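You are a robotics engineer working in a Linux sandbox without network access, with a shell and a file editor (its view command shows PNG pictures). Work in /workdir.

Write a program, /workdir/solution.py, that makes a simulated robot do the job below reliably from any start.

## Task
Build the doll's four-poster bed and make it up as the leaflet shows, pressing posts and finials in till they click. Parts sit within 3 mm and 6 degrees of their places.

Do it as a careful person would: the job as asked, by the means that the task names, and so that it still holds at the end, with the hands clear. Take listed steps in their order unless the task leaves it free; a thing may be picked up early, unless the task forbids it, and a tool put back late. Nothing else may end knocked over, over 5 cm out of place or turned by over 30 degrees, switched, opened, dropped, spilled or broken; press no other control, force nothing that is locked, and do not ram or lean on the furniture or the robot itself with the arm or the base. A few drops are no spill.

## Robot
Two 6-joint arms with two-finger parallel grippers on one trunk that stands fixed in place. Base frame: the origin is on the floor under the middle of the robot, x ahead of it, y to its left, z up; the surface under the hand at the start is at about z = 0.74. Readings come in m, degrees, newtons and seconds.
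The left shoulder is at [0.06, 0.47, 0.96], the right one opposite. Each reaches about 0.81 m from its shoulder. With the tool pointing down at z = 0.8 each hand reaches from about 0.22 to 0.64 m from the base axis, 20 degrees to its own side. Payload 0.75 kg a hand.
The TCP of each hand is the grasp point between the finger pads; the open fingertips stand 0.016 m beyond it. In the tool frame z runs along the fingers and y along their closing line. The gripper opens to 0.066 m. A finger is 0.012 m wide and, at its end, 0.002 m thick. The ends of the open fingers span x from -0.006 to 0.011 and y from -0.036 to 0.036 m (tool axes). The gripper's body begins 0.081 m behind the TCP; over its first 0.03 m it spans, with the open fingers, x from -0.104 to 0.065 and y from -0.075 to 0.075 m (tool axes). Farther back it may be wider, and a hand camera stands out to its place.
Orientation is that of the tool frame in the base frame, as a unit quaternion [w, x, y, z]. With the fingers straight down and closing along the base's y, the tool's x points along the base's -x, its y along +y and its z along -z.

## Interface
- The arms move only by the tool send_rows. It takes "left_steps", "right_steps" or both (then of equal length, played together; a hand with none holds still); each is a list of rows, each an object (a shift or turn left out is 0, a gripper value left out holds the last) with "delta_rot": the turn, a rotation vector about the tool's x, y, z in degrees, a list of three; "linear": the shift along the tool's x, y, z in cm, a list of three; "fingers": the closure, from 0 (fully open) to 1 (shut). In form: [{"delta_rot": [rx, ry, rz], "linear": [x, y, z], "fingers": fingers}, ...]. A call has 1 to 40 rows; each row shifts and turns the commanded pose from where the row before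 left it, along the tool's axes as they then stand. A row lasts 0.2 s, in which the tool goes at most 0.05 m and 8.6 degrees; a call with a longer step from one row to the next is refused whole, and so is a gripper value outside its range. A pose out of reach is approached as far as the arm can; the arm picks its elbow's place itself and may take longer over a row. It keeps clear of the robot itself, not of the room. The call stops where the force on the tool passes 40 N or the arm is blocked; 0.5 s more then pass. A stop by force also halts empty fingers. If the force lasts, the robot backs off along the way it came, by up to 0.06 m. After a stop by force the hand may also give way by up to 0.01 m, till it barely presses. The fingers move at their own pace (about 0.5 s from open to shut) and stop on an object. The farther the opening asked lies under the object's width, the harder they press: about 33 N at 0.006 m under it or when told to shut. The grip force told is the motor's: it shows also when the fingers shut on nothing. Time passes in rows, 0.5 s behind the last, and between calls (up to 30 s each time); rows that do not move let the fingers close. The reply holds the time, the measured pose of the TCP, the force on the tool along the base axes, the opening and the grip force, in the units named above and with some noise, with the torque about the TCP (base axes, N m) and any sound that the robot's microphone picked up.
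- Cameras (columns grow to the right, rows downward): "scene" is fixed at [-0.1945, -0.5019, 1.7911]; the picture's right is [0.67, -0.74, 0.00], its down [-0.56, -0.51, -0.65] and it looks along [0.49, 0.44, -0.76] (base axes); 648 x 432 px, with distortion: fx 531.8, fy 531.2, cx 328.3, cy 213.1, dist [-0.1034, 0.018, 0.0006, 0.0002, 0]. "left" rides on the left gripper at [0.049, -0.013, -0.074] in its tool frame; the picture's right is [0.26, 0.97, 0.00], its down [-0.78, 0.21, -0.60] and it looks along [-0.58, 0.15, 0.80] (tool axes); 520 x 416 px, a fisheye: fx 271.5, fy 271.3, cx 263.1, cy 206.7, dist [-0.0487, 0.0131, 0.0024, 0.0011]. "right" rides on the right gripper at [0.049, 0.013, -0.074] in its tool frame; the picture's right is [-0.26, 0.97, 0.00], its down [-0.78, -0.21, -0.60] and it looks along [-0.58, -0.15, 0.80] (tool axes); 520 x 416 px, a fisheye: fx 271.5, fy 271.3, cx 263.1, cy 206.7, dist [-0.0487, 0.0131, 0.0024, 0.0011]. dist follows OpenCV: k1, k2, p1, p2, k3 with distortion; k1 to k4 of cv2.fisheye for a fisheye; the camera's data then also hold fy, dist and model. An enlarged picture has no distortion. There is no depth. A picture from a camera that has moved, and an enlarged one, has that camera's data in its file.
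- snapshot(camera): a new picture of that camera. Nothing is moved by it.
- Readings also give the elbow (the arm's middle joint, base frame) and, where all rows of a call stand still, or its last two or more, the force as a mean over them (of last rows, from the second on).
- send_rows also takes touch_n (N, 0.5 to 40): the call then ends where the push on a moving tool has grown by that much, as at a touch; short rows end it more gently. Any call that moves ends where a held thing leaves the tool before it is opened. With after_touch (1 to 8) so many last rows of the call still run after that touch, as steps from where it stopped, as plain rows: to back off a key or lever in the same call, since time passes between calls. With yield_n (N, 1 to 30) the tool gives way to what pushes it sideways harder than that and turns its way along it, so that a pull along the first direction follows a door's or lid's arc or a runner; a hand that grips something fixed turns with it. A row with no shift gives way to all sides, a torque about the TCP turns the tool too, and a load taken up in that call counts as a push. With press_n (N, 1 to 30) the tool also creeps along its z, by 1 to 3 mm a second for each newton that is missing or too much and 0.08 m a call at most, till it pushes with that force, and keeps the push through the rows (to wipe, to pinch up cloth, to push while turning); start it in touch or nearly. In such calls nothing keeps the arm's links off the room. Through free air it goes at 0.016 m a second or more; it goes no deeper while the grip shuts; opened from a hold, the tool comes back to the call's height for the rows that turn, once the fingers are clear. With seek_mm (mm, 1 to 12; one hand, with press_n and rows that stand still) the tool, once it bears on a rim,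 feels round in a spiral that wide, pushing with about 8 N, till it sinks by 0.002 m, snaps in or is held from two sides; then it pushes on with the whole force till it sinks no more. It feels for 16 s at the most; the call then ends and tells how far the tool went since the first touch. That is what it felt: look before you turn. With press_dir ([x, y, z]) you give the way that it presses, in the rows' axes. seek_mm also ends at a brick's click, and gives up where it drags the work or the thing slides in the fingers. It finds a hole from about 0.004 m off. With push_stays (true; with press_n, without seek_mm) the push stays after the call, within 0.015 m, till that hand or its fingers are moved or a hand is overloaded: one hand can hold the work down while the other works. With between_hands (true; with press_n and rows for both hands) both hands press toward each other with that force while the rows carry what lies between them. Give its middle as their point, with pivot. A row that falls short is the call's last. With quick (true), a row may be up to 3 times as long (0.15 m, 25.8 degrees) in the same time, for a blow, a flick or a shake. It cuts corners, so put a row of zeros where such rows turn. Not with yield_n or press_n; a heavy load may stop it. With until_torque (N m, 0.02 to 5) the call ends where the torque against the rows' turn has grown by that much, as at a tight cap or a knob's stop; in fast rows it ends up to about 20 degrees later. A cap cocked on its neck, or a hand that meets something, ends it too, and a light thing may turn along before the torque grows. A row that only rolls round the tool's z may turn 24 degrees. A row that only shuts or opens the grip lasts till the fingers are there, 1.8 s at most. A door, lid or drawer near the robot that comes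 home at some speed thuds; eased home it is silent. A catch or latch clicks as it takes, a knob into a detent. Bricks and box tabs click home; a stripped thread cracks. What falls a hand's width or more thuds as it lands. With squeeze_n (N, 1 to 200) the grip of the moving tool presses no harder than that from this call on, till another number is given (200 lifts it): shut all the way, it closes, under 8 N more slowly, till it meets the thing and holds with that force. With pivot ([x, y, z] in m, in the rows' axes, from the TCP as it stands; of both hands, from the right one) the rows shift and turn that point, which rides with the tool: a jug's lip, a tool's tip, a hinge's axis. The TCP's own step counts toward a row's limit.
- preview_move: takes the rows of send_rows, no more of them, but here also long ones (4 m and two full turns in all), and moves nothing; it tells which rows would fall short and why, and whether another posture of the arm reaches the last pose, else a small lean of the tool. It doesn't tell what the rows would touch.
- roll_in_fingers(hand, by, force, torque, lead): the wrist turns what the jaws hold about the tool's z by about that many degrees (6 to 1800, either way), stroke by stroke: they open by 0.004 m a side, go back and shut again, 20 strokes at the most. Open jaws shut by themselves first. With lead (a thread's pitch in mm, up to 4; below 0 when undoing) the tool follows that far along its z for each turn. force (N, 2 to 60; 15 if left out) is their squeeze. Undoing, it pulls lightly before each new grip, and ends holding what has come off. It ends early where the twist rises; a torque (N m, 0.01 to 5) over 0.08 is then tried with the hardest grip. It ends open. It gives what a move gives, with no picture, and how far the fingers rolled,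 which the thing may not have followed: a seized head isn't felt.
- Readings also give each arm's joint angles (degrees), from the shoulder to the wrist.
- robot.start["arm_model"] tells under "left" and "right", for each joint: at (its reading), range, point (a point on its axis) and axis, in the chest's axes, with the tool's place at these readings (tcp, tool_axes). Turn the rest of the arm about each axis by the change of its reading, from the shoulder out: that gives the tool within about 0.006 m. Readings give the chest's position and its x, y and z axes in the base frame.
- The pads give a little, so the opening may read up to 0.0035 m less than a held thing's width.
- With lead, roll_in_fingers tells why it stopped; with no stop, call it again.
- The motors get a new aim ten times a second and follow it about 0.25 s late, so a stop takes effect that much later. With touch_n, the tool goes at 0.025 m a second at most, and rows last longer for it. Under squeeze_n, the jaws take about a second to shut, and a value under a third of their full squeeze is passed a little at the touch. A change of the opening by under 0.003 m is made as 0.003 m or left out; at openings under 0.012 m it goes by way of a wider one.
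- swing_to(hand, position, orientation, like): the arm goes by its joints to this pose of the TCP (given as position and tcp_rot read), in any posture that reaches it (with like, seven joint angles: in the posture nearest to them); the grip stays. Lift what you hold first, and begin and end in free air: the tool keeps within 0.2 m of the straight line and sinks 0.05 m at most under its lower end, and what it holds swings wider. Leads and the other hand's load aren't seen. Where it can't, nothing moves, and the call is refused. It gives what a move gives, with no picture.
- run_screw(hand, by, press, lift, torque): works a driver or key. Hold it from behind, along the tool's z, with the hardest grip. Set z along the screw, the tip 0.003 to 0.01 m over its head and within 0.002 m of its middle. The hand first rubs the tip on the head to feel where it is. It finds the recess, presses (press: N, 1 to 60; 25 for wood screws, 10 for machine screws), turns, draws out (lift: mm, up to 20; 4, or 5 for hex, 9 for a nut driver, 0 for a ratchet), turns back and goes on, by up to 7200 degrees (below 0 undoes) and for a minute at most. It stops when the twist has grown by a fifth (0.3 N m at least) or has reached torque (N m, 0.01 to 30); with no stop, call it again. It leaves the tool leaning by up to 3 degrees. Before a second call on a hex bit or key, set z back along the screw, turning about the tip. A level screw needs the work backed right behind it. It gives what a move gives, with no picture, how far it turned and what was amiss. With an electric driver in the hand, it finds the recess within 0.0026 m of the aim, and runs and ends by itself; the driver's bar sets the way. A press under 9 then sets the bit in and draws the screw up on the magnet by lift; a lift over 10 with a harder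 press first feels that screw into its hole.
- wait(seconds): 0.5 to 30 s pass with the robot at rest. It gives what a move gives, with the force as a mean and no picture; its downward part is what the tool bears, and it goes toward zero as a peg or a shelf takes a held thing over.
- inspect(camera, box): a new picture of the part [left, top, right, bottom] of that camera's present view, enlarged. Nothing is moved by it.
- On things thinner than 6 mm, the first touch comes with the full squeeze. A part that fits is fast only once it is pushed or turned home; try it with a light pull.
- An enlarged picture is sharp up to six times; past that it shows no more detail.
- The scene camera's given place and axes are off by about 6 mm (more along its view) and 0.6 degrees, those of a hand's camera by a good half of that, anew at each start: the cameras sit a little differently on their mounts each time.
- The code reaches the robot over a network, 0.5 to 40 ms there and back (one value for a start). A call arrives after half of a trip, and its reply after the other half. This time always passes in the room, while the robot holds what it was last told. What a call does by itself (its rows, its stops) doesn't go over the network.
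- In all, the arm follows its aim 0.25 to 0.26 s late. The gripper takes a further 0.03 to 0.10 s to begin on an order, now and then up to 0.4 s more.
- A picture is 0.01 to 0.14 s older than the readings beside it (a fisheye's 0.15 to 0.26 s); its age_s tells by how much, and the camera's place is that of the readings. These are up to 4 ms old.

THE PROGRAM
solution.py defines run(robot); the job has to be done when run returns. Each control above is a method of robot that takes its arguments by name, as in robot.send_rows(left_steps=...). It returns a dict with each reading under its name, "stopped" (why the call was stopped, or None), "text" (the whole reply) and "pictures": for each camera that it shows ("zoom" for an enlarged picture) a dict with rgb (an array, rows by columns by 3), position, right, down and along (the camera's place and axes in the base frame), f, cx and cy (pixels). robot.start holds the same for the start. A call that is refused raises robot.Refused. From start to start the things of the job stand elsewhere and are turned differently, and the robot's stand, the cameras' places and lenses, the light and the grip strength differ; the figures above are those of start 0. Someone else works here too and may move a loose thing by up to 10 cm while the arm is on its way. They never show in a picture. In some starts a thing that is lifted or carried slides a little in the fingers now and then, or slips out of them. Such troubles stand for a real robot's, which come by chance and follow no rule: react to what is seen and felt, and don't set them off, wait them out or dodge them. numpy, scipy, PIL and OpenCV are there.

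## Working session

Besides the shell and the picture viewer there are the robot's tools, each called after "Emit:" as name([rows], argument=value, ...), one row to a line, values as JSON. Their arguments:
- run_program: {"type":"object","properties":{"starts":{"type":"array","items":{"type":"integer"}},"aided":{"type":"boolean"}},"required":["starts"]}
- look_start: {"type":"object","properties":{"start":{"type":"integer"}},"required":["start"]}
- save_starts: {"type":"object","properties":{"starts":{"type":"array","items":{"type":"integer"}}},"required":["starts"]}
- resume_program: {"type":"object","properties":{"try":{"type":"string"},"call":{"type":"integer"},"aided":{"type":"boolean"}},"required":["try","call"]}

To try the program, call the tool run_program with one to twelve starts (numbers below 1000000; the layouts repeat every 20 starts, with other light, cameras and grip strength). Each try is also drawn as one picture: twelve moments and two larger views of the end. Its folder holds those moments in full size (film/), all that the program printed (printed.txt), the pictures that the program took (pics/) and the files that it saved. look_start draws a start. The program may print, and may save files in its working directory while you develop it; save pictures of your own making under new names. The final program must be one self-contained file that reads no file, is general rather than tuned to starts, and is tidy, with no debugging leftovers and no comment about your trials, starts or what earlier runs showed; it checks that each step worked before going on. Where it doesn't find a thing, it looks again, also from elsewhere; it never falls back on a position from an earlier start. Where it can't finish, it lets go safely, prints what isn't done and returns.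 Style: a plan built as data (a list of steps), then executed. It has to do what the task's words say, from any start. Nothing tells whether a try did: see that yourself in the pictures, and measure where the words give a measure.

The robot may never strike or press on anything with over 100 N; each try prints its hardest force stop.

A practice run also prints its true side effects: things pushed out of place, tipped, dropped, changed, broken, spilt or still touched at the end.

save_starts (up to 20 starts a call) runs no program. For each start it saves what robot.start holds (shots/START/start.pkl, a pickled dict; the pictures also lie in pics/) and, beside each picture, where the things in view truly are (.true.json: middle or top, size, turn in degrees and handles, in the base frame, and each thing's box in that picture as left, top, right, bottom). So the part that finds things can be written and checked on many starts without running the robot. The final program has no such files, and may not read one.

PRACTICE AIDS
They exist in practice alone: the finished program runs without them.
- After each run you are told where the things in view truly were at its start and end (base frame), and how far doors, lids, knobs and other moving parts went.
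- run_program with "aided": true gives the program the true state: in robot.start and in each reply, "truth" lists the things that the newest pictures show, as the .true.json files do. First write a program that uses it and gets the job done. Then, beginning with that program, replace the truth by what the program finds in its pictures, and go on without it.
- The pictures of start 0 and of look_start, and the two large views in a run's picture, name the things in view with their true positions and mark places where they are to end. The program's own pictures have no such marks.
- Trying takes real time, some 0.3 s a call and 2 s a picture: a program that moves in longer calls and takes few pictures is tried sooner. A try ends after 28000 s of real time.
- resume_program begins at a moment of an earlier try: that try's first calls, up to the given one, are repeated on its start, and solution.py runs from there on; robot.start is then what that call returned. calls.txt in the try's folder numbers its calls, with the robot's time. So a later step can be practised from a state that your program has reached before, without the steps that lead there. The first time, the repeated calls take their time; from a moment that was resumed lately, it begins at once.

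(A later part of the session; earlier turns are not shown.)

```bash
cd /workdir; cat src/d_vision.py src/e_kin.py
```

```text
# ---------------------------------------------------------------- pictures
# Mean and spread of log(R/G), log(G/B) and log brightness of each material, taken against the mat's.
COLOURS = {
    "mat": ((0.0, 0.0, -0.05), (0.04, 0.045, 0.3)),
    "table": ((0.09, 0.09, 0.4), (0.05, 0.06, 0.3)),
    "pine": ((0.30, 0.50, -0.15), (0.07, 0.13, 0.5)),
    "mahogany": ((0.56, 0.45, -0.8), (0.13, 0.17, 0.5)),
    "panel": ((0.52, 0.3, -0.7), (0.14, 0.3, 0.5)),
    "hole": ((0.45, 0.4, -1.8), (0.25, 0.3, 0.55)),
    "brass": ((0.32, 1.0, -0.5), (0.11, 0.33, 0.6)),
    "black": ((0.08, 0.08, -1.5), (0.11, 0.13, 0.5)),
    "ticking": ((0.04, 0.04, 0.2), (0.07, 0.07, 0.35)),
    "band": ((0.0, 0.0, -0.3), (0.14, 0.15, 0.6)),
    "linen": ((0.09, 0.07, 0.45), (0.05, 0.06, 0.25)),
    "patchwork": ((0.08, 0.1, 0.35), (0.11, 0.08, 0.3)),
    "rose": ((0.58, -0.03, 0.1), (0.11, 0.08, 0.35)),
}


def tones(rgb):
    logs = np.log(np.asarray(rgb, np.float32) + 6)
    return np.stack([logs[..., 0] - logs[..., 1], logs[..., 1] - logs[..., 2], logs.mean(-1)], -1)


def likeness(tone, material, shade=0):
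    """From 0 to 1: how much a tone looks like the material, which may lie in so deep a shade."""
    mean, spread = COLOURS[material]
    off = tone - mean
    dimmed = np.clip(-off[..., 2:], 0, shade)
    return 1 / (1 + ((((off + dimmed * Z) / spread / (1 + 0.6 * dimmed)) ** 2).sum(-1) / 7) ** 3)


class View:
    """A picture. Its camera's pose on the board is that of the body `camera`."""

    def __init__(self, picture, camera):
        self.camera = camera
        self.rgb = cv2.GaussianBlur(picture["rgb"].astype(np.float32), (0, 0), 0.7)
        self.size = np.array(self.rgb.shape[1::-1])
        self.f = np.array([picture["f"], picture.get("fy", picture["f"])])
        self.c = np.array([picture["cx"], picture["cy"]])
        self.lens = [*picture["dist"][::-1], 1] if picture.get("model") == "fisheye" else None
        self.mat, self.blinds = None, []

    def reduced(self, factor):
        view = copy.copy(self)
        view.size = np.round(self.size * min(factor, 1)).astype(int)
        view.rgb = cv2.resize(self.rgb, view.size.tolist(), interpolation=cv2.INTER_AREA)
        view.f, view.c = self.f * view.size / self.size, (self.c + 0.5) * view.size / self.size - 0.5
        return view

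    def held_still(self, blinds=()):
        """The same picture, with its camera and these bodies, which hide part of it, fixed as they are known now."""
        view = copy.copy(self)
        view.camera, view.blinds = Body(local=self.camera.pose), [Body(body.solids, body.pose) for body in blinds]
        return view

    @property
    def origin(self):
        return self.camera.pose[:3, 3]

    def project(self, points):
        C = apply(inv(self.camera.pose), points)
        if self.lens is None:
            return C[..., :2] / np.maximum(C[..., 2:], 1e-4) * self.f + self.c
        off = np.minimum(np.arctan2(norm(C[..., :2]), C[..., 2]), 1.5)
        return unit(C[..., :2]) * (off * np.polyval(self.lens, off * off))[..., None] * self.f + self.c

    def rays(self, pixels):
        x = (pixels - self.c) / self.f
        off = np.arctan(norm(x))
        for _ in range(0 if self.lens is None else 6):
            off = norm(x) / np.polyval(self.lens, off * off)
        return np.c_[unit(x) * np.sin(off)[:, None], np.cos(off)] @ self.camera.pose[:3, :3].T

    def shows(self, pixels, margin=4):
        inside = (pixels > margin).all(-1) & (pixels < self.size - 1 - margin).all(-1)
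        return inside if self.lens is None else inside & (norm(pixels - self.c) < self.f[0] - margin)

    def colour(self, pixels):
        pixels = pixels.astype(np.float32)
        return cv2.remap(self.rgb, pixels[..., 0], pixels[..., 1], cv2.INTER_LINEAR, borderMode=cv2.BORDER_REPLICATE)

    def tone(self, rgb):
        """Tones against the mat's; a white that the camera has clipped gets back its tint."""
        tone = tones(rgb) - self.mat
        clipped = np.clip((rgb.max(-1) - 240) / 14, 0, 1) * np.clip((rgb.min(-1) - 190) / 30, 0, 1)
        tone[..., :2] += clipped[..., None] * np.maximum(0.06 - tone[..., :2], 0)
        return tone

    def balance(self, bodies, known=None):
        """Take the mat's tone from the picture; `known` is its tone in this camera's earlier ones."""
        grid = np.stack(np.meshgrid(*[np.linspace(5, s - 6, 48) for s in self.size]), -1).reshape(-1, 2)
        grid = grid[self.shows(grid)]
        tone = tones(self.colour(grid[None])[0])
        material = cast(bodies, self.origin, self.rays(grid))[1]
        if known is None:
            greys = tone[(material == "mat") & (tone[:, 2] > 4) & (norm(tone[:, :2]) < 0.25)]
            if len(greys) >= 20:
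                bluest = greys[np.argsort(greys[:, :2].sum(1))[:len(greys) // 2]]
                self.mat = np.median(bluest, 0)
            return
        levels = []
        for name, offset in (("mat", 0), ("pine", -0.05)):
            mean, spread = COLOURS[name]
            fits = (material == name) & (norm((tone - known - mean)[:, :2] / spread[:2]) < 1.5) & (tone[:, 2] > 3.9)
            levels = np.r_[levels, tone[fits, 2] - offset]
        self.mat = np.r_[known[:2], np.median(levels) if len(levels) >= 20 else known[2]]


def outline(view, bodies, fitted, spacing):
    """Points on the edges of the fitted bodies that this view should show, and what lies on their two sides."""
    origin, found = view.origin, []
    for number, body in enumerate(bodies):
        if body not in fitted:
            continue
        local = apply(inv(body.pose), origin)
        for solid in body.solids:
            facing = np.einsum("esk,ek->es", solid.sides, local - solid.ends[:, 0]) > 0
            crease = facing.all(1) & ((solid.sides[:, 0] * solid.sides[:, 1]).sum(1) < 0.5)
            ends = apply(body.pose, solid.ends[(facing[:, 0] != facing[:, 1]) | crease])
            along = ends[:, 1] - ends[:, 0]
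            sight = ends.mean(1) - origin
            counts = norm(np.cross(along, unit(sight))) / norm(sight) * view.f[0] / spacing + 1e-9
            marks = np.arange(0.5, counts.sum())
            i = np.searchsorted(np.cumsum(counts), marks)
            share = (np.cumsum(counts)[i] - marks) / counts[i]
            found.append(np.c_[ends[i, 1] - share[:, None] * along[i], unit(along[i]), np.full(len(i), number)])
    found = np.concatenate(found)
    found = found[view.shows(view.project(found[:, :3]), 6)]
    points, pixels = found[:, :3], view.project(found[:, :3])
    normals = unit(view.project(points + 1e-4 * found[:, 3:6]) - pixels)[:, ::-1] * [1, -1]
    probes = np.concatenate([pixels + k * normals for k in (-2, 2, -0.1, 0.1)])
    depth, material, face, _ = (a.reshape(4, len(points), *a.shape[1:]) for a in cast(bodies + view.blinds, origin, view.rays(probes)))
    beyond = depth[2:] - norm(points - origin)
    good = (beyond.min(0) > -2 * MM) & (np.abs(beyond).min(0) < 2 * MM) & (material[:2] == material[2:]).all(0)
    for a, b in ((0, 1), (2, 3)):
        good &= (material[a] != material[b]) | ((face[a] * face[b]).sum(1) < 0.5)
    return points[good], pixels[good], normals[good], material[:2, good], found[good, 6].astype(int)


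def find_edges(view, pixels, normals, materials, reach):
    """How far along its normal each edge lies in the picture, and how sure that is (0 to 1)."""
    steps = np.arange(-reach - 2.5, reach + 2.6, 0.5)
    line = pixels[:, None] + steps[:, None] * normals[:, None]
    along = (normals[:, ::-1] * [1, -1])[:, None]
    profile = np.mean([view.colour(line + k * along) for k in (-1.5, 0, 1.5)], 0)
    slope = norm(profile[:, 2:] - profile[:, :-2])
    tone = view.tone(profile)
    match = np.ones((2, *tone.shape[:2]))
    for side, name in itertools.product((0, 1), set(materials.ravel()) & set(COLOURS)):
        rows = materials[side] == name
        match[side, rows] = likeness(tone[rows], name, 0.8)
    before, after = match[0, :, :-10], match[1, :, 10:]
    plain = np.isin(materials, ("", "mat", "table", "brink"))[:, :, None]
    agree = np.maximum(before, 0.25 * plain[0]) * np.maximum(after, 0.25 * plain[1])
    agree *= view.shows(line[:, 5:-5], 3)
    for side, shift in ((0, slice(None, -10)), (1, slice(10, None))):
        expected = np.isin(materials[side], ("black", "hole", "mahogany", "panel"))[:, None]
        agree *= np.where(expected, 1, 1 - 0.6 * likeness(tone[:, shift], "black"))
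    left, middle, right = slope[:, 3:-5], slope[:, 4:-4], slope[:, 5:-3]
    sure = agree * ((middle > left) & (middle >= right)) * middle ** 2 / (middle ** 2 + 60)
    best = (sure * np.sqrt(middle) * np.exp(-(steps[5:-5] / reach) ** 2)).argmax(1)
    a, b, c, sure = (v[np.arange(len(best)), best] for v in (left, middle, right, sure))
    sure = sure * np.where(materials[0] == materials[1], 0.4, 1)
    return steps[5:-5][best] + np.clip(0.25 * (a - c) / np.minimum(a - 2 * b + c, -1e-6), -0.5, 0.5), sure


def edge_shifts(view, points, pixels, normals):
    """How fast each edge moves along its normal in the picture as its point moves along the three axes."""
    return np.stack([((view.project(points + 1e-5 * axis) - pixels) * normals).sum(1) for axis in np.eye(3)], 1) * 1e5


def fit(views, bodies, fitted, unknowns, reaches):
    """Move the unknown poses till the fitted bodies' edges lie on those in the pictures.

    unknowns maps a body to the covariance of its present pose; reaches are the search widths in
    degrees, round by round. Gives each unknown's new covariance, and for each fitted body the
    number of its edge points that were found and that were looked for.
    """
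    nodes = list(unknowns)
    prior = {node: node.local for node in nodes}
    stiffness = block_diag(*(np.linalg.inv(unknowns[node]) for node in nodes))
    for width in np.radians(reaches):
        found = [np.zeros((0, len(stiffness) + 4))]
        for view in (view.reduced(7 / (width * view.f[0])) for view in views):
            reach = max(width * view.f[0], 2.5)
            points, pixels, normals, materials, owner = outline(view, bodies, fitted, 4)
            if not len(points):
                continue
            offset, sure = find_edges(view, pixels, normals, materials, reach)
            push = edge_shifts(view, points, pixels, normals)
            columns = [offset, sure, owner, np.full(len(points), reach)]
            for node in nodes:
                moves = np.array([body.rides_on(node) for body in bodies])[owner] - 1.0 * view.camera.rides_on(node)
                axes = node.parent.pose[:3, :3] if node.parent else np.eye(3)
                columns.append(moves[:, None] * np.c_[push @ axes, np.cross(points - node.pose[:3, 3], push) @ axes])
            found.append(np.column_stack(columns))
        found = np.concatenate(found)
        (offsets, weights, owners, reach), rows = found[:, :4].T, found[:, 4:]
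        pull = stiffness @ np.concatenate([gap(node.local, prior[node]) for node in nodes])
        step = np.zeros(len(pull))
        for share in np.geomspace(0.7, 0.2, 5):
            scale = np.maximum(share * reach, 0.7)
            weight = weights / (1 + ((offsets - rows @ step) / scale) ** 2) ** 2 / (1 + scale ** 2) / 2
            information = rows.T @ (rows * weight[:, None]) + stiffness
            step = np.linalg.solve(information, rows.T @ (weight * offsets) + pull)
        for k, node in enumerate(nodes):
            node.local = nudged(node.local, step[6 * k:6 * k + 6])
    hits = (np.abs(offsets - rows @ step) < np.maximum(0.35 * reach, 1.2)) & (weights > 0.12)
    counts = {body: (int(hits[owners == n].sum()), int((owners == n).sum()))
              for n, body in enumerate(bodies) if body in fitted}
    covariance = np.linalg.inv(information)
    return {node: covariance[6 * k:6 * k + 6, 6 * k:6 * k + 6] for k, node in enumerate(nodes)}, counts


# ---------------------------------------------------------------- the arms' geometry
# Joints: waist, shoulder, elbow, forearm roll, wrist pitch, wrist roll; in radians, about z or y of the link before.
# Commands keep within RANGES. Postures are planned some degrees inside LIMITS; the shoulder sags past its command.
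HANDS = ("left", "right")
SHOULDERS = {"left": np.array([0.06, 0.47, 0.96]), "right": np.array([0.06, -0.47, 0.96])}
AXES = np.array([Z, Y, Y, Z, Y, Z])
LINKS = np.array([[0, 0, 0], [0.0595, 0, 0.3], [0, 0, 0.2], [0, 0, 0.1], [0, 0, 0.0697], [0, 0, 0.13]])
RANGES = np.radians([[-90, 90], [-65, 69.7], [20, 168], [-165, 165], [6, 124], [-173, 173]])
LIMITS = np.radians([[-85, 85], [-60, 70.5], [24, 165], [-160, 160], [9, 122], [-170, 170]])
LINK_MASSES = np.array([0, 0.79, 0.32, 0.41, 0.12, 0.71])


def link_frames(hand, q):
    """For each joint, the pose of its link in the base frame; the last is the tool's."""
    frames, p, R = [], SHOULDERS[hand], np.eye(3)
    for axis, link, c, s in zip(AXES, LINKS, np.cos(q), np.sin(q)):
        R = R @ (np.array([[c, 0, s], [0, 1, 0], [-s, 0, c]]) if axis[1] else np.array([[c, -s, 0], [s, c, 0], [0, 0, 1]]))
        frames.append(frame(p, R))
        p = p + R @ link
    return np.array([*frames, frame(p, R)])


def chain(hand, q):
    """The joints' points and axes, and the tool's pose, in the base frame."""
    frames = link_frames(hand, q)
    return frames[:6, :3, 3], np.einsum("jab,jb->ja", frames[:6, :3, :3], AXES), frames[6]


def tool_pose(hand, q):
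    return link_frames(hand, q)[6]


def jacobian(hand, q):
    points, axes, tool = chain(hand, q)
    return np.r_[np.cross(axes, tool[:3, 3] - points).T, axes.T]


def gravity_torques(hand, q):
    points, axes, tool = chain(hand, q)
    ends = np.r_[points[1:], [tool[:3, 3] - 0.04 * tool[:3, 2]]]
    middles = 0.35 * points + 0.65 * ends
    return np.array([axes[j] @ np.cross(LINK_MASSES[j:] @ (middles[j:] - points[j]), -9.81 * Z) for j in range(6)])


def joints_for(hand, T):
    """The joint angles for one tool pose or an array of them; NaN where it is too far."""
    x, y, h = np.moveaxis(T[..., :3, 3] - (LINKS[4, 2] + LINKS[5, 2]) * T[..., :3, 2] - SHOULDERS[hand], -1, 0)
    upper, fore, kink = norm(LINKS[1]), LINKS[2, 2] + LINKS[3, 2], np.arctan2(LINKS[1, 0], LINKS[1, 2])
    cosine = (x * x + y * y + h * h - upper ** 2 - fore ** 2) / (2 * upper * fore)
    waist, fold = np.arctan2(y, x), np.arccos(np.where(np.abs(cosine) > 1, np.nan, cosine))
    lean = np.arctan2(np.hypot(x, y), h) - np.arctan2(fore * np.sin(fold), upper + fore * cosine)
    c, s, cw, sw = np.cos(lean + fold), np.sin(lean + fold), np.cos(waist), np.sin(waist)
    forearm = np.stack([c * cw, c * sw, -s, -sw, cw, 0 * c, s * cw, s * sw, c], -1).reshape(*np.shape(c), 3, 3)
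    W = forearm @ T[..., :3, :3]
    return np.stack([waist, lean - kink, fold + kink, np.arctan2(W[..., 1, 2], W[..., 0, 2]),
                     np.arccos(np.clip(W[..., 2, 2], -1, 1)), np.arctan2(W[..., 2, 1], -W[..., 2, 0])], -1)


def slack(q):
    """How many degrees the joints have left to their limits; below 0 where out of reach."""
    return np.degrees(np.nan_to_num(np.minimum(q - LIMITS[:, 0], LIMITS[:, 1] - q), nan=-1.0).min(-1))


# The hand, in mm of the tool's frame.
TIP, PADS = np.array([3.4, 0, 16]) * MM, np.array([3.2, 0, 12]) * MM
FULL_OPENING = 66 * MM


def camera_mount(hand):
    a = 1 if hand == "left" else -1
    axes = np.c_[[a * 0.256, 0.9666, 0], [-0.776, a * 0.206, -0.597], [-0.577, a * 0.153, 0.802]]
    return frame(np.array([48.8, -a * 13, -74.2]) * MM, Rotation.from_matrix(axes).as_matrix())


def finger_solids(side):
    """A shut finger's tip and its root."""
    sections = [(16, -1.54, 8.34, -0.13, 1.73), (-28, -17.56, 16.92, 4.39, 21.58), (-33, -19.4, 17.9, 4.9, 23.5),
                (-50, -27, 28, 6.7, 26.3), (-81, -21, 21, 7.5, 28)]
    corners = [[(x, side * y, s[0]) for x in s[1:3] for y in s[3:]] for s in sections]
    return [Solid(np.concatenate(corners[:2]), "black"), Solid(np.concatenate(corners[1:]), "black")]


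@functools.cache
def palm_solids(hand):
    """What lies behind the fingers, with some mm to spare: rail, motor, the two cameras."""
    side = -13 if hand == "left" else 13
    mount = [(-36, -112), (-36, -138), (-78, -143), (-119, -121), (-107, -90), (-70, -106)]
    cube = [(20, -94), (50, -100), (71, -82), (60, -66), (38, -79), (20, -84)]
    return [box((-26, 26), (-79, 79), (-104, -77), "black"), box((-41, 35), (-34, 34), (-104, -80), "black"),
            box((-41, 30), (-38, 38), (-215, -104), "black"),
            Solid([(x, y, z) for x, z in mount for y in (-27, 27)], "black"),
            Solid([(x, y, z) for x, z in cube for y in about(side, 14)], "black")]


def hand_figure(hand, T, opening):
    """The bodies of a hand at this pose: two fingers and the palm."""
    return [*(Body(FINGERS[side], T @ frame(side * opening / 2 * Y)) for side in SIDES), Body(palm_solids(hand), T)]


FINGERS = {side: finger_solids(side) for side in SIDES}
LIMB_SOLIDS = {1: [box((-30, 85), (-52, 52), (-30, 330), "black")], 2: [box((-28, 28), (-42, 42), (-30, 320), "black")]}
```

```bash
cd /workdir; cat src/f_arm.py
```

```text
# ---------------------------------------------------------------- an arm: what it reads, where it is, how it moves
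class Trouble(Exception):
    """Something did not go as meant."""


class Offsets:
    """How the tool's true pose on the board follows from the joint readings; learnt from the pictures.

    The state holds five errors for each joint (fixed, by load, two by angle, and one that holds only
    near the present posture), then nudges of the arm's foot and of the tool.
    """
    NEARBY = np.radians(0.2)

    def __init__(self, hand):
        self.hand, self.base = hand, frame([-0.5, 0, -0.75])
        self.state, self.posture = np.zeros(42), np.zeros(6)
        joints = np.radians(np.r_[[2] * 6, 0, 0.12, 0.3, 0.4, 0.4, 0.1, [0.3] * 12])
        self.covariance = block_diag(np.diag(joints ** 2), np.eye(6) * self.NEARBY ** 2,
                                     spread((12, 12, 6), (0.3, 0.3, 1)), spread(0.5, 0.4))

    def fading(self, q):
        return np.r_[np.ones(24), np.full(6, np.exp(-norm(q - self.posture) / np.radians(40))), np.ones(12)]

    def terms(self, q):
        return np.hstack([np.diag(t) for t in (np.ones(6), gravity_torques(self.hand, q), np.sin(q), np.cos(q), np.ones(6))])

    def foot(self):
        shoulder = frame(SHOULDERS[self.hand])
        return self.base @ nudged(shoulder, self.state[30:36]) @ inv(shoulder)

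    def joint_errors(self, q):
        return self.terms(q) @ (self.state * self.fading(q))[:30]

    def pose(self, q):
        return self.foot() @ tool_pose(self.hand, q + self.joint_errors(q)) @ nudged(np.eye(4), self.state[36:])

    def rough_joints(self, T):
        return joints_for(self.hand, inv(self.foot()) @ T @ inv(nudged(np.eye(4), self.state[36:])))

    def joints(self, T):
        q = rough = self.rough_joints(T)
        for _ in range(3):
            q = rough - self.joint_errors(q)
        return q

    def linearised(self, q):
        T, fading = tool_pose(self.hand, q), self.fading(q)
        lever = np.eye(6)
        lever[:3, 3:] = np.cross(np.eye(3), T[:3, 3] - SHOULDERS[self.hand]).T
        effect = np.c_[jacobian(self.hand, q) @ self.terms(q), lever, block_diag(T[:3, :3], T[:3, :3])]
        effect = block_diag(self.base[:3, :3], self.base[:3, :3]) @ effect
        return effect, self.covariance * np.outer(fading, fading) + np.diag((1 - fading ** 2) * self.NEARBY ** 2)

    def doubt(self, q):
        """The covariance of the pose at these readings."""
        effect, covariance = self.linearised(q)
        return effect @ covariance @ effect.T + spread(0.15, 0.03)

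    def learn(self, q, pose, doubt):
        """Take in that the pictures narrowed the pose at these readings to this, with that covariance."""
        prior = self.doubt(q)
        effect, covariance = self.linearised(q)
        gain = covariance @ effect.T @ np.linalg.inv(prior)
        self.state, self.posture = self.state * self.fading(q), q
        for _ in range(2):
            self.state = self.state + gain @ gap(self.pose(q), pose)
        self.covariance = covariance - gain @ (prior - doubt) @ gain.T * 0.98


class Lead:
    """How far each joint's command has to lie ahead of it, against sag and friction; learnt while moving."""
    SAG, FRICTION = np.radians([[0, 0.16, 0.15, 0.15, 0.15, 0], [0.35, 0.67, 0.48, 0.17, 0.15, 0.27]])

    def __init__(self, hand):
        self.hand, self.state = hand, np.r_[np.zeros(6), self.SAG, self.FRICTION]
        self.covariance = np.diag(np.radians(np.repeat([0.1, 0.06, 0.1], 6)) ** 2)

    def terms(self, q, way):
        return np.c_[np.eye(6), np.diag(-gravity_torques(self.hand, q)), np.diag(way + np.zeros(6))]

    def at(self, q, way):
        return self.terms(q, way) @ self.state

    def scatter(self, q):
        """The covariance with which the joints take a new command."""
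        to_joints = np.linalg.inv(jacobian(self.hand, q))
        return to_joints @ spread(0.33, 0.14) @ to_joints.T + np.radians(0.03) ** 2 * np.eye(6)

    def learn(self, q, aim, way, travel):
        drift = np.radians(np.repeat([0.01 + 0.08 * min(travel, 1), 0, 0.005 + 0.03 * min(travel, 1)], 6))
        self.covariance += np.diag(drift ** 2)
        moved = way != 0
        terms = self.terms(q, way)[moved]
        gain = self.covariance @ terms.T @ np.linalg.inv(terms @ self.covariance @ terms.T + self.scatter(q)[moved][:, moved])
        self.state += gain @ np.clip((aim - q)[moved] - terms @ self.state, *np.radians([-0.6, 0.6]))
        self.covariance -= gain @ terms @ self.covariance
        self.state[12:] = np.clip(self.state[12:], np.radians(0.05), self.FRICTION + np.radians(0.4))


class Arm:
    STIFFNESS = np.degrees([3.0, 4.6, 4.0, 1.0, 1.9, 0.5])

    def __init__(self, robot, hand):
        self.robot, self.hand, self.side = robot, hand, 1 if hand == "left" else -1
        self.signs = np.where(AXES[:, 2] == 1, -self.side, 1)
        self.offsets, self.lead = Offsets(hand), Lead(hand)
        self.tool = Body(palm_solids(hand))
        self.camera = Body(local=camera_mount(hand), parent=self.tool)
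        self.whole, self.mat_tone = View(robot.start["pictures"][hand], self.camera), None
        self.tips = [Body(FINGERS[side][:1], parent=self.tool) for side in SIDES]
        roots = [Body(FINGERS[side][1:], parent=tip) for side, tip in zip(SIDES, self.tips)]
        self.bodies = [self.tool, *self.tips, *roots]
        self.other, self.aim, self.clicked, self.shunned, self.goal = None, None, False, [], None
        self.held, self.hold, self.hold_opening, self.trusted = None, None, 0, True
        self.read(robot.start)

    def read(self, reply):
        """Take the readings: the joints are refined by the tool's position, which is given more finely."""
        q = np.radians(np.delete(reply[self.hand + "_joint angles"], 2)) * self.signs
        miss = reply[self.hand + "_position"] - tool_pose(self.hand, q)[:3, 3]
        J = jacobian(self.hand, q)[:3]
        self.q = q + J.T @ np.linalg.solve(J @ J.T + 0.1 ** 2 * np.eye(3), miss)
        self.opening = reply[self.hand + "_width"]
        self.update()

    def update(self):
        self.tool.local = self.offsets.pose(self.q)
        for side, tip in zip(SIDES, self.tips):
            tip.local = frame(side * self.opening / 2 * Y)

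    def call(self, control, **arguments):
        try:
            reply = control(**arguments)
        except self.robot.Refused as refusal:
            self.aim = None
            raise Trouble(f"the {self.hand} arm refused: {refusal}") from None
        self.read(reply)
        self.other.read(reply)
        self.clicked |= any(sound in str(reply.get("heard")) for sound in ("click", "snap"))
        for arm in (self, self.other):
            if arm.held and arm.opening < 0.4 * arm.hold_opening:
                part = arm.release()
                part.lose()
                raise Trouble(f"the {part.kind} has slipped out of the fingers")
        return reply

    def release(self):
        part, self.held = self.held, None
        part.local, part.parent = part.pose, None
        return part

    def reluctance(self, q):
        """A cost for joint angles near those that have led to trouble."""
        return np.nan_to_num(sum(3 * np.exp(-(norm(q - bad) / 0.5) ** 2) for bad in self.shunned))

    @property
    def pose(self):
        return self.tool.local

    @property
    def shoulder(self):
        return apply(self.offsets.base, SHOULDERS[self.hand])

    def doubt(self):
        return self.offsets.doubt(self.q)

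    def learn(self, doubt):
        self.offsets.learn(self.q, self.pose, doubt)
        self.update()

    def limbs(self, q):
        frames = self.offsets.foot() @ link_frames(self.hand, q + self.offsets.joint_errors(q))
        return [Body(solids, frames[j]) for j, solids in LIMB_SOLIDS.items()]

    def figure(self, q):
        """The bodies of the arm and of what it holds, as they would stand at these joint angles."""
        T = self.offsets.pose(q)
        bodies = hand_figure(self.hand, T, self.opening) + self.limbs(q)
        return bodies + [Body(self.held.solids, T @ self.held.local)] if self.held else bodies

    def take_command(self):
        """Set the command to where the arm stands, so that it is known again."""
        self.aim = self.q + self.lead.at(self.q, 0)
        T = tool_pose(self.hand, self.aim)
        x, y, z, w = Rotation.from_matrix(T[:3, :3]).as_quat().tolist()
        self.call(self.robot.swing_to, hand=self.hand, position=T[:3, 3].tolist(), orientation=[w, x, y, z],
                  like=np.insert(np.degrees(self.aim) * self.signs, 2, 0).tolist())

    def send(self, aims, rest=1):
        """Take the command through these joint angles, a row for each, or more where they lie far apart."""
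        rows = []
        if self.aim is None:
            self.take_command()
        last = self.aim
        for aim in np.clip(aims, *RANGES.T):
            for count in itertools.count(1):
                poses = [tool_pose(self.hand, q) for q in np.linspace(last, aim, count + 1)]
                steps = [inv(A) @ B for A, B in zip(poses, poses[1:])]
                if all(norm(D[:3, 3]) < 0.048 and norm(rotvec(D)) < np.radians(8.4) for D in steps):
                    break
            rows += [{"linear": (100 * D[:3, 3]).tolist(), "delta_rot": np.degrees(rotvec(D)).tolist()} for D in steps]
            last = aim
        rows += [{} for _ in range(rest)]
        self.aim = None
        for start in range(0, len(rows), 40):
            reply = self.call(self.robot.send_rows, **{self.hand + "_steps": rows[start:start + 40]})
            if reply["stopped"] or "out of reach" in reply["text"]:
                self.take_command()
                raise Trouble(f"the {self.hand} arm stopped: {reply['stopped'] or 'out of reach'}")
        self.aim = last

    def follow(self, path, free=True):
        """Move the joints through these angles. Moves in free air teach the lead."""
        start, anchor, way, aims = self.q, self.q, np.zeros(6), []
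        for q in path:
            going = np.abs(q - anchor) > np.radians(0.03)
            way, anchor = np.where(going, np.sign(q - anchor), way), np.where(going, q, anchor)
            aims.append(q + self.lead.at(q, way))
        self.send(aims)
        if free:
            self.lead.learn(self.q, self.aim, way, norm(self.q - start))

    def straight(self, T, step):
        """Joint angles along the straight way to a pose on the board."""
        way = gap(self.pose, T)
        count = int(max(norm(way[:3]), 0.2 * norm(way[3:])) / step) + 1
        path = np.array([self.offsets.joints(nudged(self.pose, way * k / count)) for k in range(1, count + 1)])
        if slack(path).min() < min(-3, slack(self.q) - 1):
            raise Trouble(f"the {self.hand} arm cannot reach there")
        return path

    def move(self, T, step=8 * MM, free=True):
        self.follow(self.straight(T, step), free)

    def rise(self, height):
        """Lift the hand straight up or, where the arm is stretched too far for that, by the shoulder alone."""
        try:
            path = self.straight(shifted(self.pose, height * Z), 8 * MM)
        except Trouble:
            path = [self.q - np.eye(6)[1] * height / norm(self.jacobian_at(TIP)[:3, 1])]
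        self.follow(path, free=False)

    def jacobian_at(self, point):
        """How the joints move a point of the tool (in its frame), in the board's axes."""
        J = jacobian(self.hand, self.q + self.offsets.joint_errors(self.q))
        J = block_diag(self.offsets.base[:3, :3], self.offsets.base[:3, :3]) @ J
        J[:3] += np.cross(J[3:].T, self.pose[:3, :3] @ point).T
        return J

    def settle(self, T, point, size, within, tries=6):
        """Bring a point of the tool (in its frame) to where it lies in pose T; gives the miss that is left.

        A turn counts as the shift that it gives at this size, and height counts less than the level directions.
        Of all sets of joints, that one is moved which friction and scatter leave the best chance.
        """
        weights, least = np.array([1, 1, 0.4, size, size, size]), np.inf
        for attempt in range(tries + 1):
            miss = weights * gap(self.pose @ frame(point), T @ frame(point))
            least = min(least, norm(miss))
            if attempt == 3 and least > 3.5 * MM or norm(miss) > least + 4 * MM:
                raise Trouble(f"the {self.hand} hand does not get where it should")
            if norm(miss) < within or attempt == tries:
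                return norm(miss)
            J = weights[:, None] * self.jacobian_at(point)
            noise = DRAWS @ np.linalg.cholesky(self.lead.scatter(self.q) + np.radians(0.04) ** 2 * np.eye(6)).T
            play, options = self.lead.state[12:], []
            for use, share in itertools.product(list(itertools.product((0, 1), repeat=6))[1:], (0.6, 1)):
                A = J * use
                step = share * np.linalg.solve(A.T @ A + 0.015 ** 2 * np.eye(6), A.T @ miss)
                command = step + np.sign(step) * (np.abs(step) > np.radians(0.03)) * play + noise
                options.append((norm(miss - (command - np.clip(command, -play, play)) @ J.T).mean(), step))
            self.follow([self.q + min(options, key=lambda option: option[0])[1]])

    def press(self, T, point, force):
        """Bear on pose T, so that a point of the tool (in its frame) pushes with this force."""
        q = self.offsets.joints(T)
        if slack(q) < -3:
            raise Trouble(f"the {self.hand} arm cannot press there")
        aim = q + self.lead.at(q, 0) + self.jacobian_at(point)[:3].T @ force / self.STIFFNESS
        count = int(norm(self.jacobian_at(point)[:3] @ (aim - self.aim)) / (3 * MM)) + 1
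        self.send(np.linspace(self.aim, aim, count + 1)[1:], rest=3)

    def relax(self):
        """Take the load off, staying where the arm is."""
        self.send([self.q + self.lead.at(self.q, 0)], rest=2)

    def grip(self, opening, squeeze=200):
        rows = [{"fingers": float(np.clip(1 - opening / FULL_OPENING, 0, 1))}]
        self.call(self.robot.send_rows, **{self.hand + "_steps": rows}, squeeze_n=squeeze)

    def picture(self, box=None):
        if box is None:
            reply = self.robot.snapshot(camera=self.hand)
        else:
            reply = self.robot.inspect(camera=self.hand, box=[int(edge) for edge in box])
        return View(next(iter(reply["pictures"].values())), self.camera)

    def close_up(self, points, margin=10):
        """A picture that is enlarged round these points of the board."""
        size = self.whole.size
        pixels = np.clip(self.whole.project(points), 0, size)
        half = np.clip(np.ptp(pixels, axis=0) / 2 + margin, 40, 170)
        half = np.maximum(half, 0.7 * half.max())
        middle = np.clip((pixels.min(0) + pixels.max(0)) / 2, half, size - half)
        return self.picture(np.r_[middle - half, middle + half])
```

```bash
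cd /workdir; cat src/g_find.py
```

```text
# ---------------------------------------------------------------- finding things whose place is not known
CELL = 1.6 * MM
SPAN = np.array([way for way in itertools.product((-1, 0, 1), repeat=3) if np.abs(way).sum() == 2])
GROUNDS, DARK_WOOD = ("mat", "table", "brink"), ("mahogany", "panel")
SURE, PLAIN, CLEAR, SEEN, LIKELY, GLIMPSED = 0.85, 0.6, 0.48, 0.35, 0.25, 0.15
ROUGHLY, CLOSELY = (4, 3, 2, 1.2, 0.7, 0.4), (1.3, 0.7, 0.35, 0.2)


def edge_field(image):
    """Each edge's strength, pointing at twice its angle, so that its two ways agree."""
    dx, dy = (cv2.Sobel(image, cv2.CV_32F, *order, scale=1 / 8).reshape(*image.shape[:2], -1) for order in ((1, 0), (0, 1)))
    return np.stack([(dx * dx - dy * dy).sum(-1), (2 * dx * dy).sum(-1)], -1)


class Overhead:
    """A square of a picture, laid flat at the height of its centre; `ground` is what should show in it, where that counts."""

    def __init__(self, view, bodies, centre, half):
        self.eye, self.centre, self.cells = view.origin, centre, int(half / CELL)
        steps = np.arange(-self.cells, self.cells + 1) * CELL
        points = self.centre + np.stack([*np.meshgrid(steps, steps), np.zeros((len(steps),) * 2)], -1)
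        view = view.reduced(1.5 * norm(self.centre - self.eye) / CELL / view.f[0])
        pixels = view.project(points)
        self.tone = view.tone(view.colour(pixels)).astype(np.float32)
        rays = unit(points[::2, ::2] - self.eye).reshape(-1, 3)
        depth, material, _, _ = cast(bodies, self.eye, rays)
        above = self.eye[2] + depth * rays[:, 2] - centre[2]
        material[~((-35 * MM < above) & (above < 6 * MM) if centre[2] else np.isin(material, GROUNDS))] = ""
        self.ground = material.reshape(self.cells + 1, -1).repeat(2, 0).repeat(2, 1)[:-1, :-1]
        self.free = view.shows(pixels) & ndimage.binary_erosion(self.ground != "", border_value=1)
        field = edge_field(self.tone * np.float32([2, 1.5, 1]))
        self.edges = field / (norm(field) + 0.06 ** 2)[..., None]
        ripple = cv2.medianBlur(np.abs(self.tone[..., 2] - cv2.GaussianBlur(self.tone[..., 2], (0, 0), 1.2)), 5)
        self.striped = 1 - 1 / (1 + (ndimage.grey_opening(ripple, 9) / 0.012) ** 4)

    def looks_like(self, material):
        grain = {"ticking": self.striped, "linen": 1 - self.striped, "mat": 1 - self.striped, "table": 1 - self.striped}
        return likeness(self.tone, material) * grain.get(material, 1)

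    def draw(self, solids, pose, reach, value):
        """A picture of this size round the middle, with each solid filled with its value."""
        image = np.zeros((2 * reach + 1,) * 2, np.uint8)
        for solid in sorted(solids, key=lambda solid: apply(pose, solid.points)[:, 2].max()):
            points = apply(pose, solid.points)
            flat = self.eye + (points - self.eye) * ((self.eye - self.centre)[2] / (self.eye[2] - points[:, 2:]))
            cells = (flat - self.centre)[:, :2] / CELL + reach
            cv2.fillConvexPoly(image, cv2.convexHull((16 * cells).astype(np.int32)), value(solid), shift=4)
        return image

    def blank(self, body):
        self.free &= cv2.dilate(self.draw(body.solids, body.pose, self.cells, lambda solid: 1), np.ones((3, 3))) == 0

    def search(self, solids, rest, yaws, count):
        """The likeliest poses of these solids, lying as in `rest` and turned by any of the yaws, with their scores."""
        corners = apply(rest, np.concatenate([solid.points for solid in solids]))
        solids = [solid for solid in solids if solid.material not in ("hole", "band")]
        middle = (corners.min(0) + corners.max(0)) / 2

        def pose_at(spot, yaw):
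            return frame(spot + (self.eye - spot) * middle[2] / (self.eye - spot)[2], turn(Z, yaw)) @ shifted(rest, -middle)

        materials = sorted({solid.material for solid in solids})
        areas = {name: self.ground == name for name in set(self.ground[self.free])}
        ground = sum(area * self.looks_like("table" if name == "brink" else name) for name, area in areas.items())
        inner = sum(ndimage.binary_erosion(self.free & area, iterations=2) for area in areas.values())
        maps = [cv2.GaussianBlur((self.edges[..., k] * inner).astype(np.float32), (0, 0), 1.2) for k in (0, 1)]
        for material in materials:
            telling = self.free & ~ndimage.binary_dilation(self.ground == material)
            maps.append(((self.looks_like(material) - 0.5 * ground) * telling).astype(np.float32))
        reach, scores = int(1.2 * norm(corners - middle).max() / CELL) + 4, []
        for yaw in yaws:
            stencil = self.draw(solids, pose_at(self.centre, yaw), reach, lambda solid: materials.index(solid.material) + 1)
            shape = (stencil > 0).astype(np.float32)
            rim = cv2.dilate(shape, np.ones((7, 7))) - cv2.dilate(shape, np.ones((3, 3)))
            edges = edge_field(cv2.GaussianBlur(shape, (0, 0), 0.8))
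            kernels = [1.5 * edges[..., k] / norm(edges).sum() for k in (0, 1)]
            kernels += [(own / max(own.sum(), 1) - 0.6 * rim / rim.sum()) / len(materials)
                        for own in (stencil == k + 1 for k in range(len(materials)))]
            scores.append(sum(cv2.filter2D(a, -1, b.astype(np.float32), borderType=cv2.BORDER_CONSTANT)
                              for a, b in zip(maps, kernels)))
        best, turned_by = np.max(scores, 0), np.argmax(scores, 0)
        ridges = np.max([ndimage.grey_opening(best, line) for line in ((1, 2 * reach), (2 * reach, 1))], 0)
        relief = best - 0.8 * np.maximum(ridges, 0)
        peaks = np.argwhere(relief == ndimage.maximum_filter(relief, max(reach // 2, 9)))
        peaks = peaks[np.argsort(-relief[tuple(peaks.T)])[:count]]
        return [(best[i, j], pose_at(self.centre + CELL * np.array([j - self.cells, i - self.cells, 0]), yaws[turned_by[i, j]]))
                for i, j in peaks]


AWAY, SPECK = frame([0, 0, -1]), box(*[(-0.1, 0.1)] * 3, "")


class Part(Body):
    """A piece of the kit. `doubt` is the covariance of its local pose, `merit` how well it was last seen."""

    def __init__(self, kind, pose=AWAY, merit=0):
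        super().__init__(SHAPES[kind], pose)
        self.kind, self.doubt, self.merit, self.placed = kind, spread(1, 1), merit, False
        self.home, self.trace, self.begun = pose, None, False
        self.corners = np.concatenate([solid.points for solid in self.solids])
        self.middle = (self.corners.min(0) + self.corners.max(0)) / 2

    def lose(self):
        """Give up the part's pose, and keep only the spot on the board over which it was."""
        self.trace = self.centre * [1, 1, 0]
        self.local, self.merit = AWAY, 0

    @property
    def centre(self):
        return apply(self.pose, self.middle)

    @property
    def marks(self):
        """A dozen points that span the part."""
        return apply(self.pose, self.corners[np.unique((self.corners @ SPAN.T).argmax(0))])

    @property
    def carried(self):
        return self.parent is not None and not self.placed

    def unsure(self, mm, degrees):
        """A covariance for the part's pose, from how far it may be shifted, and turned about its middle or the grip."""
        pivot = PADS - self.local[:3, 3] if self.carried else self.local[:3, :3] @ self.middle
        lever = np.eye(6)
        lever[:3, 3:] = np.cross(np.eye(3), pivot)
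        return lever @ spread(mm, degrees) @ lever.T


def colour_match(view, bodies, part):
    """How well the picture's colours fit the part where it should show, and on how many points."""
    pixels = view.project(apply(part.pose, part.corners))
    grid = np.stack(np.meshgrid(*np.linspace(pixels.min(0), pixels.max(0), 24).T), -1).reshape(-1, 2)
    grid = grid[view.shows(grid)]
    if not len(grid):
        return 0, 0
    _, material, _, owner = cast(bodies + view.blinds, view.origin, view.rays(grid))
    tone, own = view.tone(view.colour(grid[None])[0]), owner == bodies.index(part)
    return sum(likeness(tone[own & (material == name)], name).sum() for name in set(material[own])), own.sum()


def merit(views, bodies, part, counts):
    """From 0 to 1: how well the pictures bear out that the part is there."""
    hits, total = counts[part]
    match, points = np.sum([colour_match(view, bodies, part) for view in views], 0)
    return hits / (total + 3) * (0.5 + 0.5 * match / (points + 1))


def camouflage(view, others, part):
    """The share of a part that is of dark wood, and is hidden in the picture or has other dark wood behind it."""
    sights = apply(part.pose, np.concatenate([solid.wire for solid in part.solids]))[::7] - view.origin
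    dark = np.concatenate([np.full(len(solid.wire), solid.material in DARK_WOOD) for solid in part.solids])[::7]
    depth, material, _, _ = cast(others, view.origin, unit(sights))
    return np.mean(dark & (np.isin(material, DARK_WOOD) | (depth < norm(sights) - 3 * MM)))


def plainness(view, pillow):
    """From 0 to 1: how free of any pattern the picture is where the pillow's top should show."""
    top = np.stack(np.meshgrid(np.arange(-16, 16, 0.5), np.arange(-8, 8, 0.5), 12), -1)[:, :, 0] * MM
    tone = view.tone(view.colour(view.project(apply(pillow.pose, top)))).astype(np.float32)
    ripple = norm(cv2.GaussianBlur(tone, (0, 0), 1) - cv2.GaussianBlur(tone, (0, 0), 3))
    return 1 / (1 + (np.median(ripple) / 0.016) ** 4)


def evenness(views, bodies, part):
    """The share of a part's edges that show, across the level direction where it is least against that where it is most."""
    found, total, ways = 0.5, 1, np.array([turn(Z, yaw) @ X for yaw in range(0, 180, 15)])
    for view in (view.reduced(1350 / view.f[0]) for view in views):
        points, pixels, normals, materials, _ = outline(view, bodies, [part], 4)
        if len(points):
            offset, sure = find_edges(view, pixels, normals, materials, 7)
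            facing = (unit(edge_shifts(view, points, pixels, normals)) @ ways.T) ** 2
            found, total = found + facing[(np.abs(offset) < 2.5) & (sure > 0.12)].sum(0), total + facing.sum(0)
    return np.min(found / total) / np.max(found / total)


def plausibility(views, others, part):
    """From 0 to 1; it counts against a pose if the part is sunk in the ground or in something else, or if, with no hand
    on it, it hangs in the air, shows no ends, or could be mistaken for the dark wood or the pattern behind it.
    """
    weight = 1 / (1 + max(-GROUND.clearance([part], 0) - 2 * MM, 0) / (6 * MM))
    if part.carried:
        return weight
    supports = Obstacles(others)
    hanging = supports.clear([Body(part.solids, shifted(part.pose, -7 * MM * Z))], -0.7 * MM)
    buried = not supports.clear([Body([SPECK], frame(part.centre))], 0)
    weight *= min(evenness(views, [*others, part], part) / 0.4, 1) / (1 + hanging + 3 * buried)
    if part.kind == "pillow":
        weight *= np.mean([plainness(view, part) for view in views])
    return weight * min(2.5 * (1 - np.mean([camouflage(view, others, part) for view in views])), 1)


def best_fit(views, bodies, part, starts, reaches, to_beat=0):
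    """Fit a part from each of several (pose, spread in mm, spread in degrees, weight); leave it at the best, and give its merit."""
    others, results = [body for body in bodies if body is not part], [(to_beat, part.local, part.doubt)]
    for part.local, mm, degrees, weight in starts:
        doubts, counts = fit(views, [*others, part], [part], {part: part.unsure(mm, degrees)}, reaches)
        seen = weight * merit(views, [*others, part], part, counts)
        if seen > max(result[0] for result in results):
            results.append((seen * plausibility(views, others, part), part.local, doubts[part]))
    best, part.local, part.doubt = max(results, key=lambda result: result[0])
    return best


def tipped(part, pose, degrees):
    """The pose, and four more that are tipped about the part's middle."""
    middle = apply(pose, part.middle)
    return [frame(middle, turn(axis, degrees)) @ shifted(pose, -middle) for axis in (0 * X, X, -X, Y, -Y)]


def either_way(part, pose):
    """The pose and, if the part's ends differ, the same with the ends swapped."""
    swapped = pose @ frame(part.middle, turn(X, 180)) @ frame(-part.middle)
    return [pose, swapped] if KINDS[part.kind].lopsided else [pose]


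def ways_to_lie(part, pose, eye):
    """Starts for fitting a part that was seen about here: on the mat, on the table, leaning between them, or on the bed."""
    middle, starts = apply(pose, part.middle), []
    axis = (np.abs(middle[:2]) - BOARD_HALF).argmax()
    outward, beyond = np.sign(middle) * np.eye(3)[axis], abs(middle[axis]) - BOARD_HALF[axis]
    lowered = (middle - eye) / (eye - middle)[2] * -TABLE_Z * MM
    for start in either_way(part, pose):
        extent = np.ptp(apply(start, part.corners) @ outward)
        if middle[2] > FLOOR_Z * MM:
            starts += [(pose, 5, 10, 0.9) for pose in tipped(part, start, 14)]
        if beyond < 15 * MM:
            starts.append((shifted(start, -max(beyond, 0) * outward), (5, 5, 0.3), (0.5, 0.5, 12), 1))
        if beyond + lowered @ outward > extent / 2 - 10 * MM:
            starts.append((shifted(start, lowered), (5, 5, 0.3), (0.5, 0.5, 12), 1))
        if -7 * MM < beyond < extent / 2 + 7 * MM:
            for tilt in np.degrees(np.array([1, 2]) * -TABLE_Z * MM / extent):
                leaning = frame(middle + 0.4 * lowered, turn(np.cross(Z, outward), min(tilt, 45))) @ shifted(start, -middle)
                starts.append((leaning, (5, 5, 2), 8, 0.95))
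    return starts


def levelled(part):
    """The part's pose, laid as it would rest on the mat."""
    rest = KINDS[part.kind].rest
    axis = 0 if abs(rest[2, 2]) > 0.5 else 2
    yaw = np.degrees(np.arctan2(part.pose[1, axis], part.pose[0, axis]))
    return frame(part.centre * [1, 1, 0], turn(Z, yaw)) @ shifted(rest, -apply(rest, part.middle) * [1, 1, 0])


def pin_down(views, bodies, part):
    """Fit a free part that is known roughly to close pictures of it, casting about more widely while it fits poorly; gives its merit."""
    high, reaches = part.centre[2] > 12 * MM, (2, 1.2, 0.6, 0.3)
    lying = [] if high else ways_to_lie(part, levelled(part), part.centre + Z)
    likely = [(part.pose, (3, 3, 1), 3, 0.9 if lying else 1), *lying]
    further = likely + [(pose, 4, 8, 0.85) for pose in tipped(part, part.pose, 12)[1:]]
    seen = best_fit(views, bodies, part, likely, reaches)
    if seen < PLAIN:
        starts = [(shifted(pose, 6 * MM * way), *rest) for pose, *rest in further for way in (0 * X, X, -X, Y, -Y)]
        seen = best_fit(views, bodies, part, starts, reaches, seen)
    for draws in DRAWS[:24].reshape(3, -1, 6) * np.repeat([5 * MM, 0.12], 3):
        if high and seen < CLEAR:
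            starts = [(nudged(pose @ frame(part.middle), draw) @ frame(-part.middle), 4, 8, 0.85)
                      for pose in either_way(part, part.pose) for draw in draws]
            seen = best_fit(views, bodies, part, starts, reaches, seen)
    heights = [np.sort(apply(pose, part.corners)[:, 2]) for pose in (part.pose, levelled(part))]
    if part.kind not in ROUND and np.abs(heights[0] - heights[1]).max() < 2.2 * MM:
        part.local = levelled(part)
    part.local = shifted(part.local, max(-GROUND.clearance([part], 0), 0) * Z)
    part.doubt = part.doubt + part.unsure(0.7, 0.5)
    return seen


def detect(view, overhead, bodies, kind, count, least):
    """Up to so many parts of this kind that a picture shows with at least that merit, the likeliest first."""
    yaws = range(0, KINDS[kind].yaw_period, KINDS[kind].yaw_step)
    found = []
    for score, pose in overhead.search(SHAPES[kind], KINDS[kind].rest, yaws, count + 1):
        if score > 0.15 + 1.5 * least:
            part = Part(kind)
            part.merit = score * best_fit([view], bodies, part, ways_to_lie(part, pose, view.origin), (1.5, 1, 0.6, 0.35))
            found.append(part)
    return sorted((part for part in found if part.merit > least), key=lambda part: -part.merit)[:count]
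```

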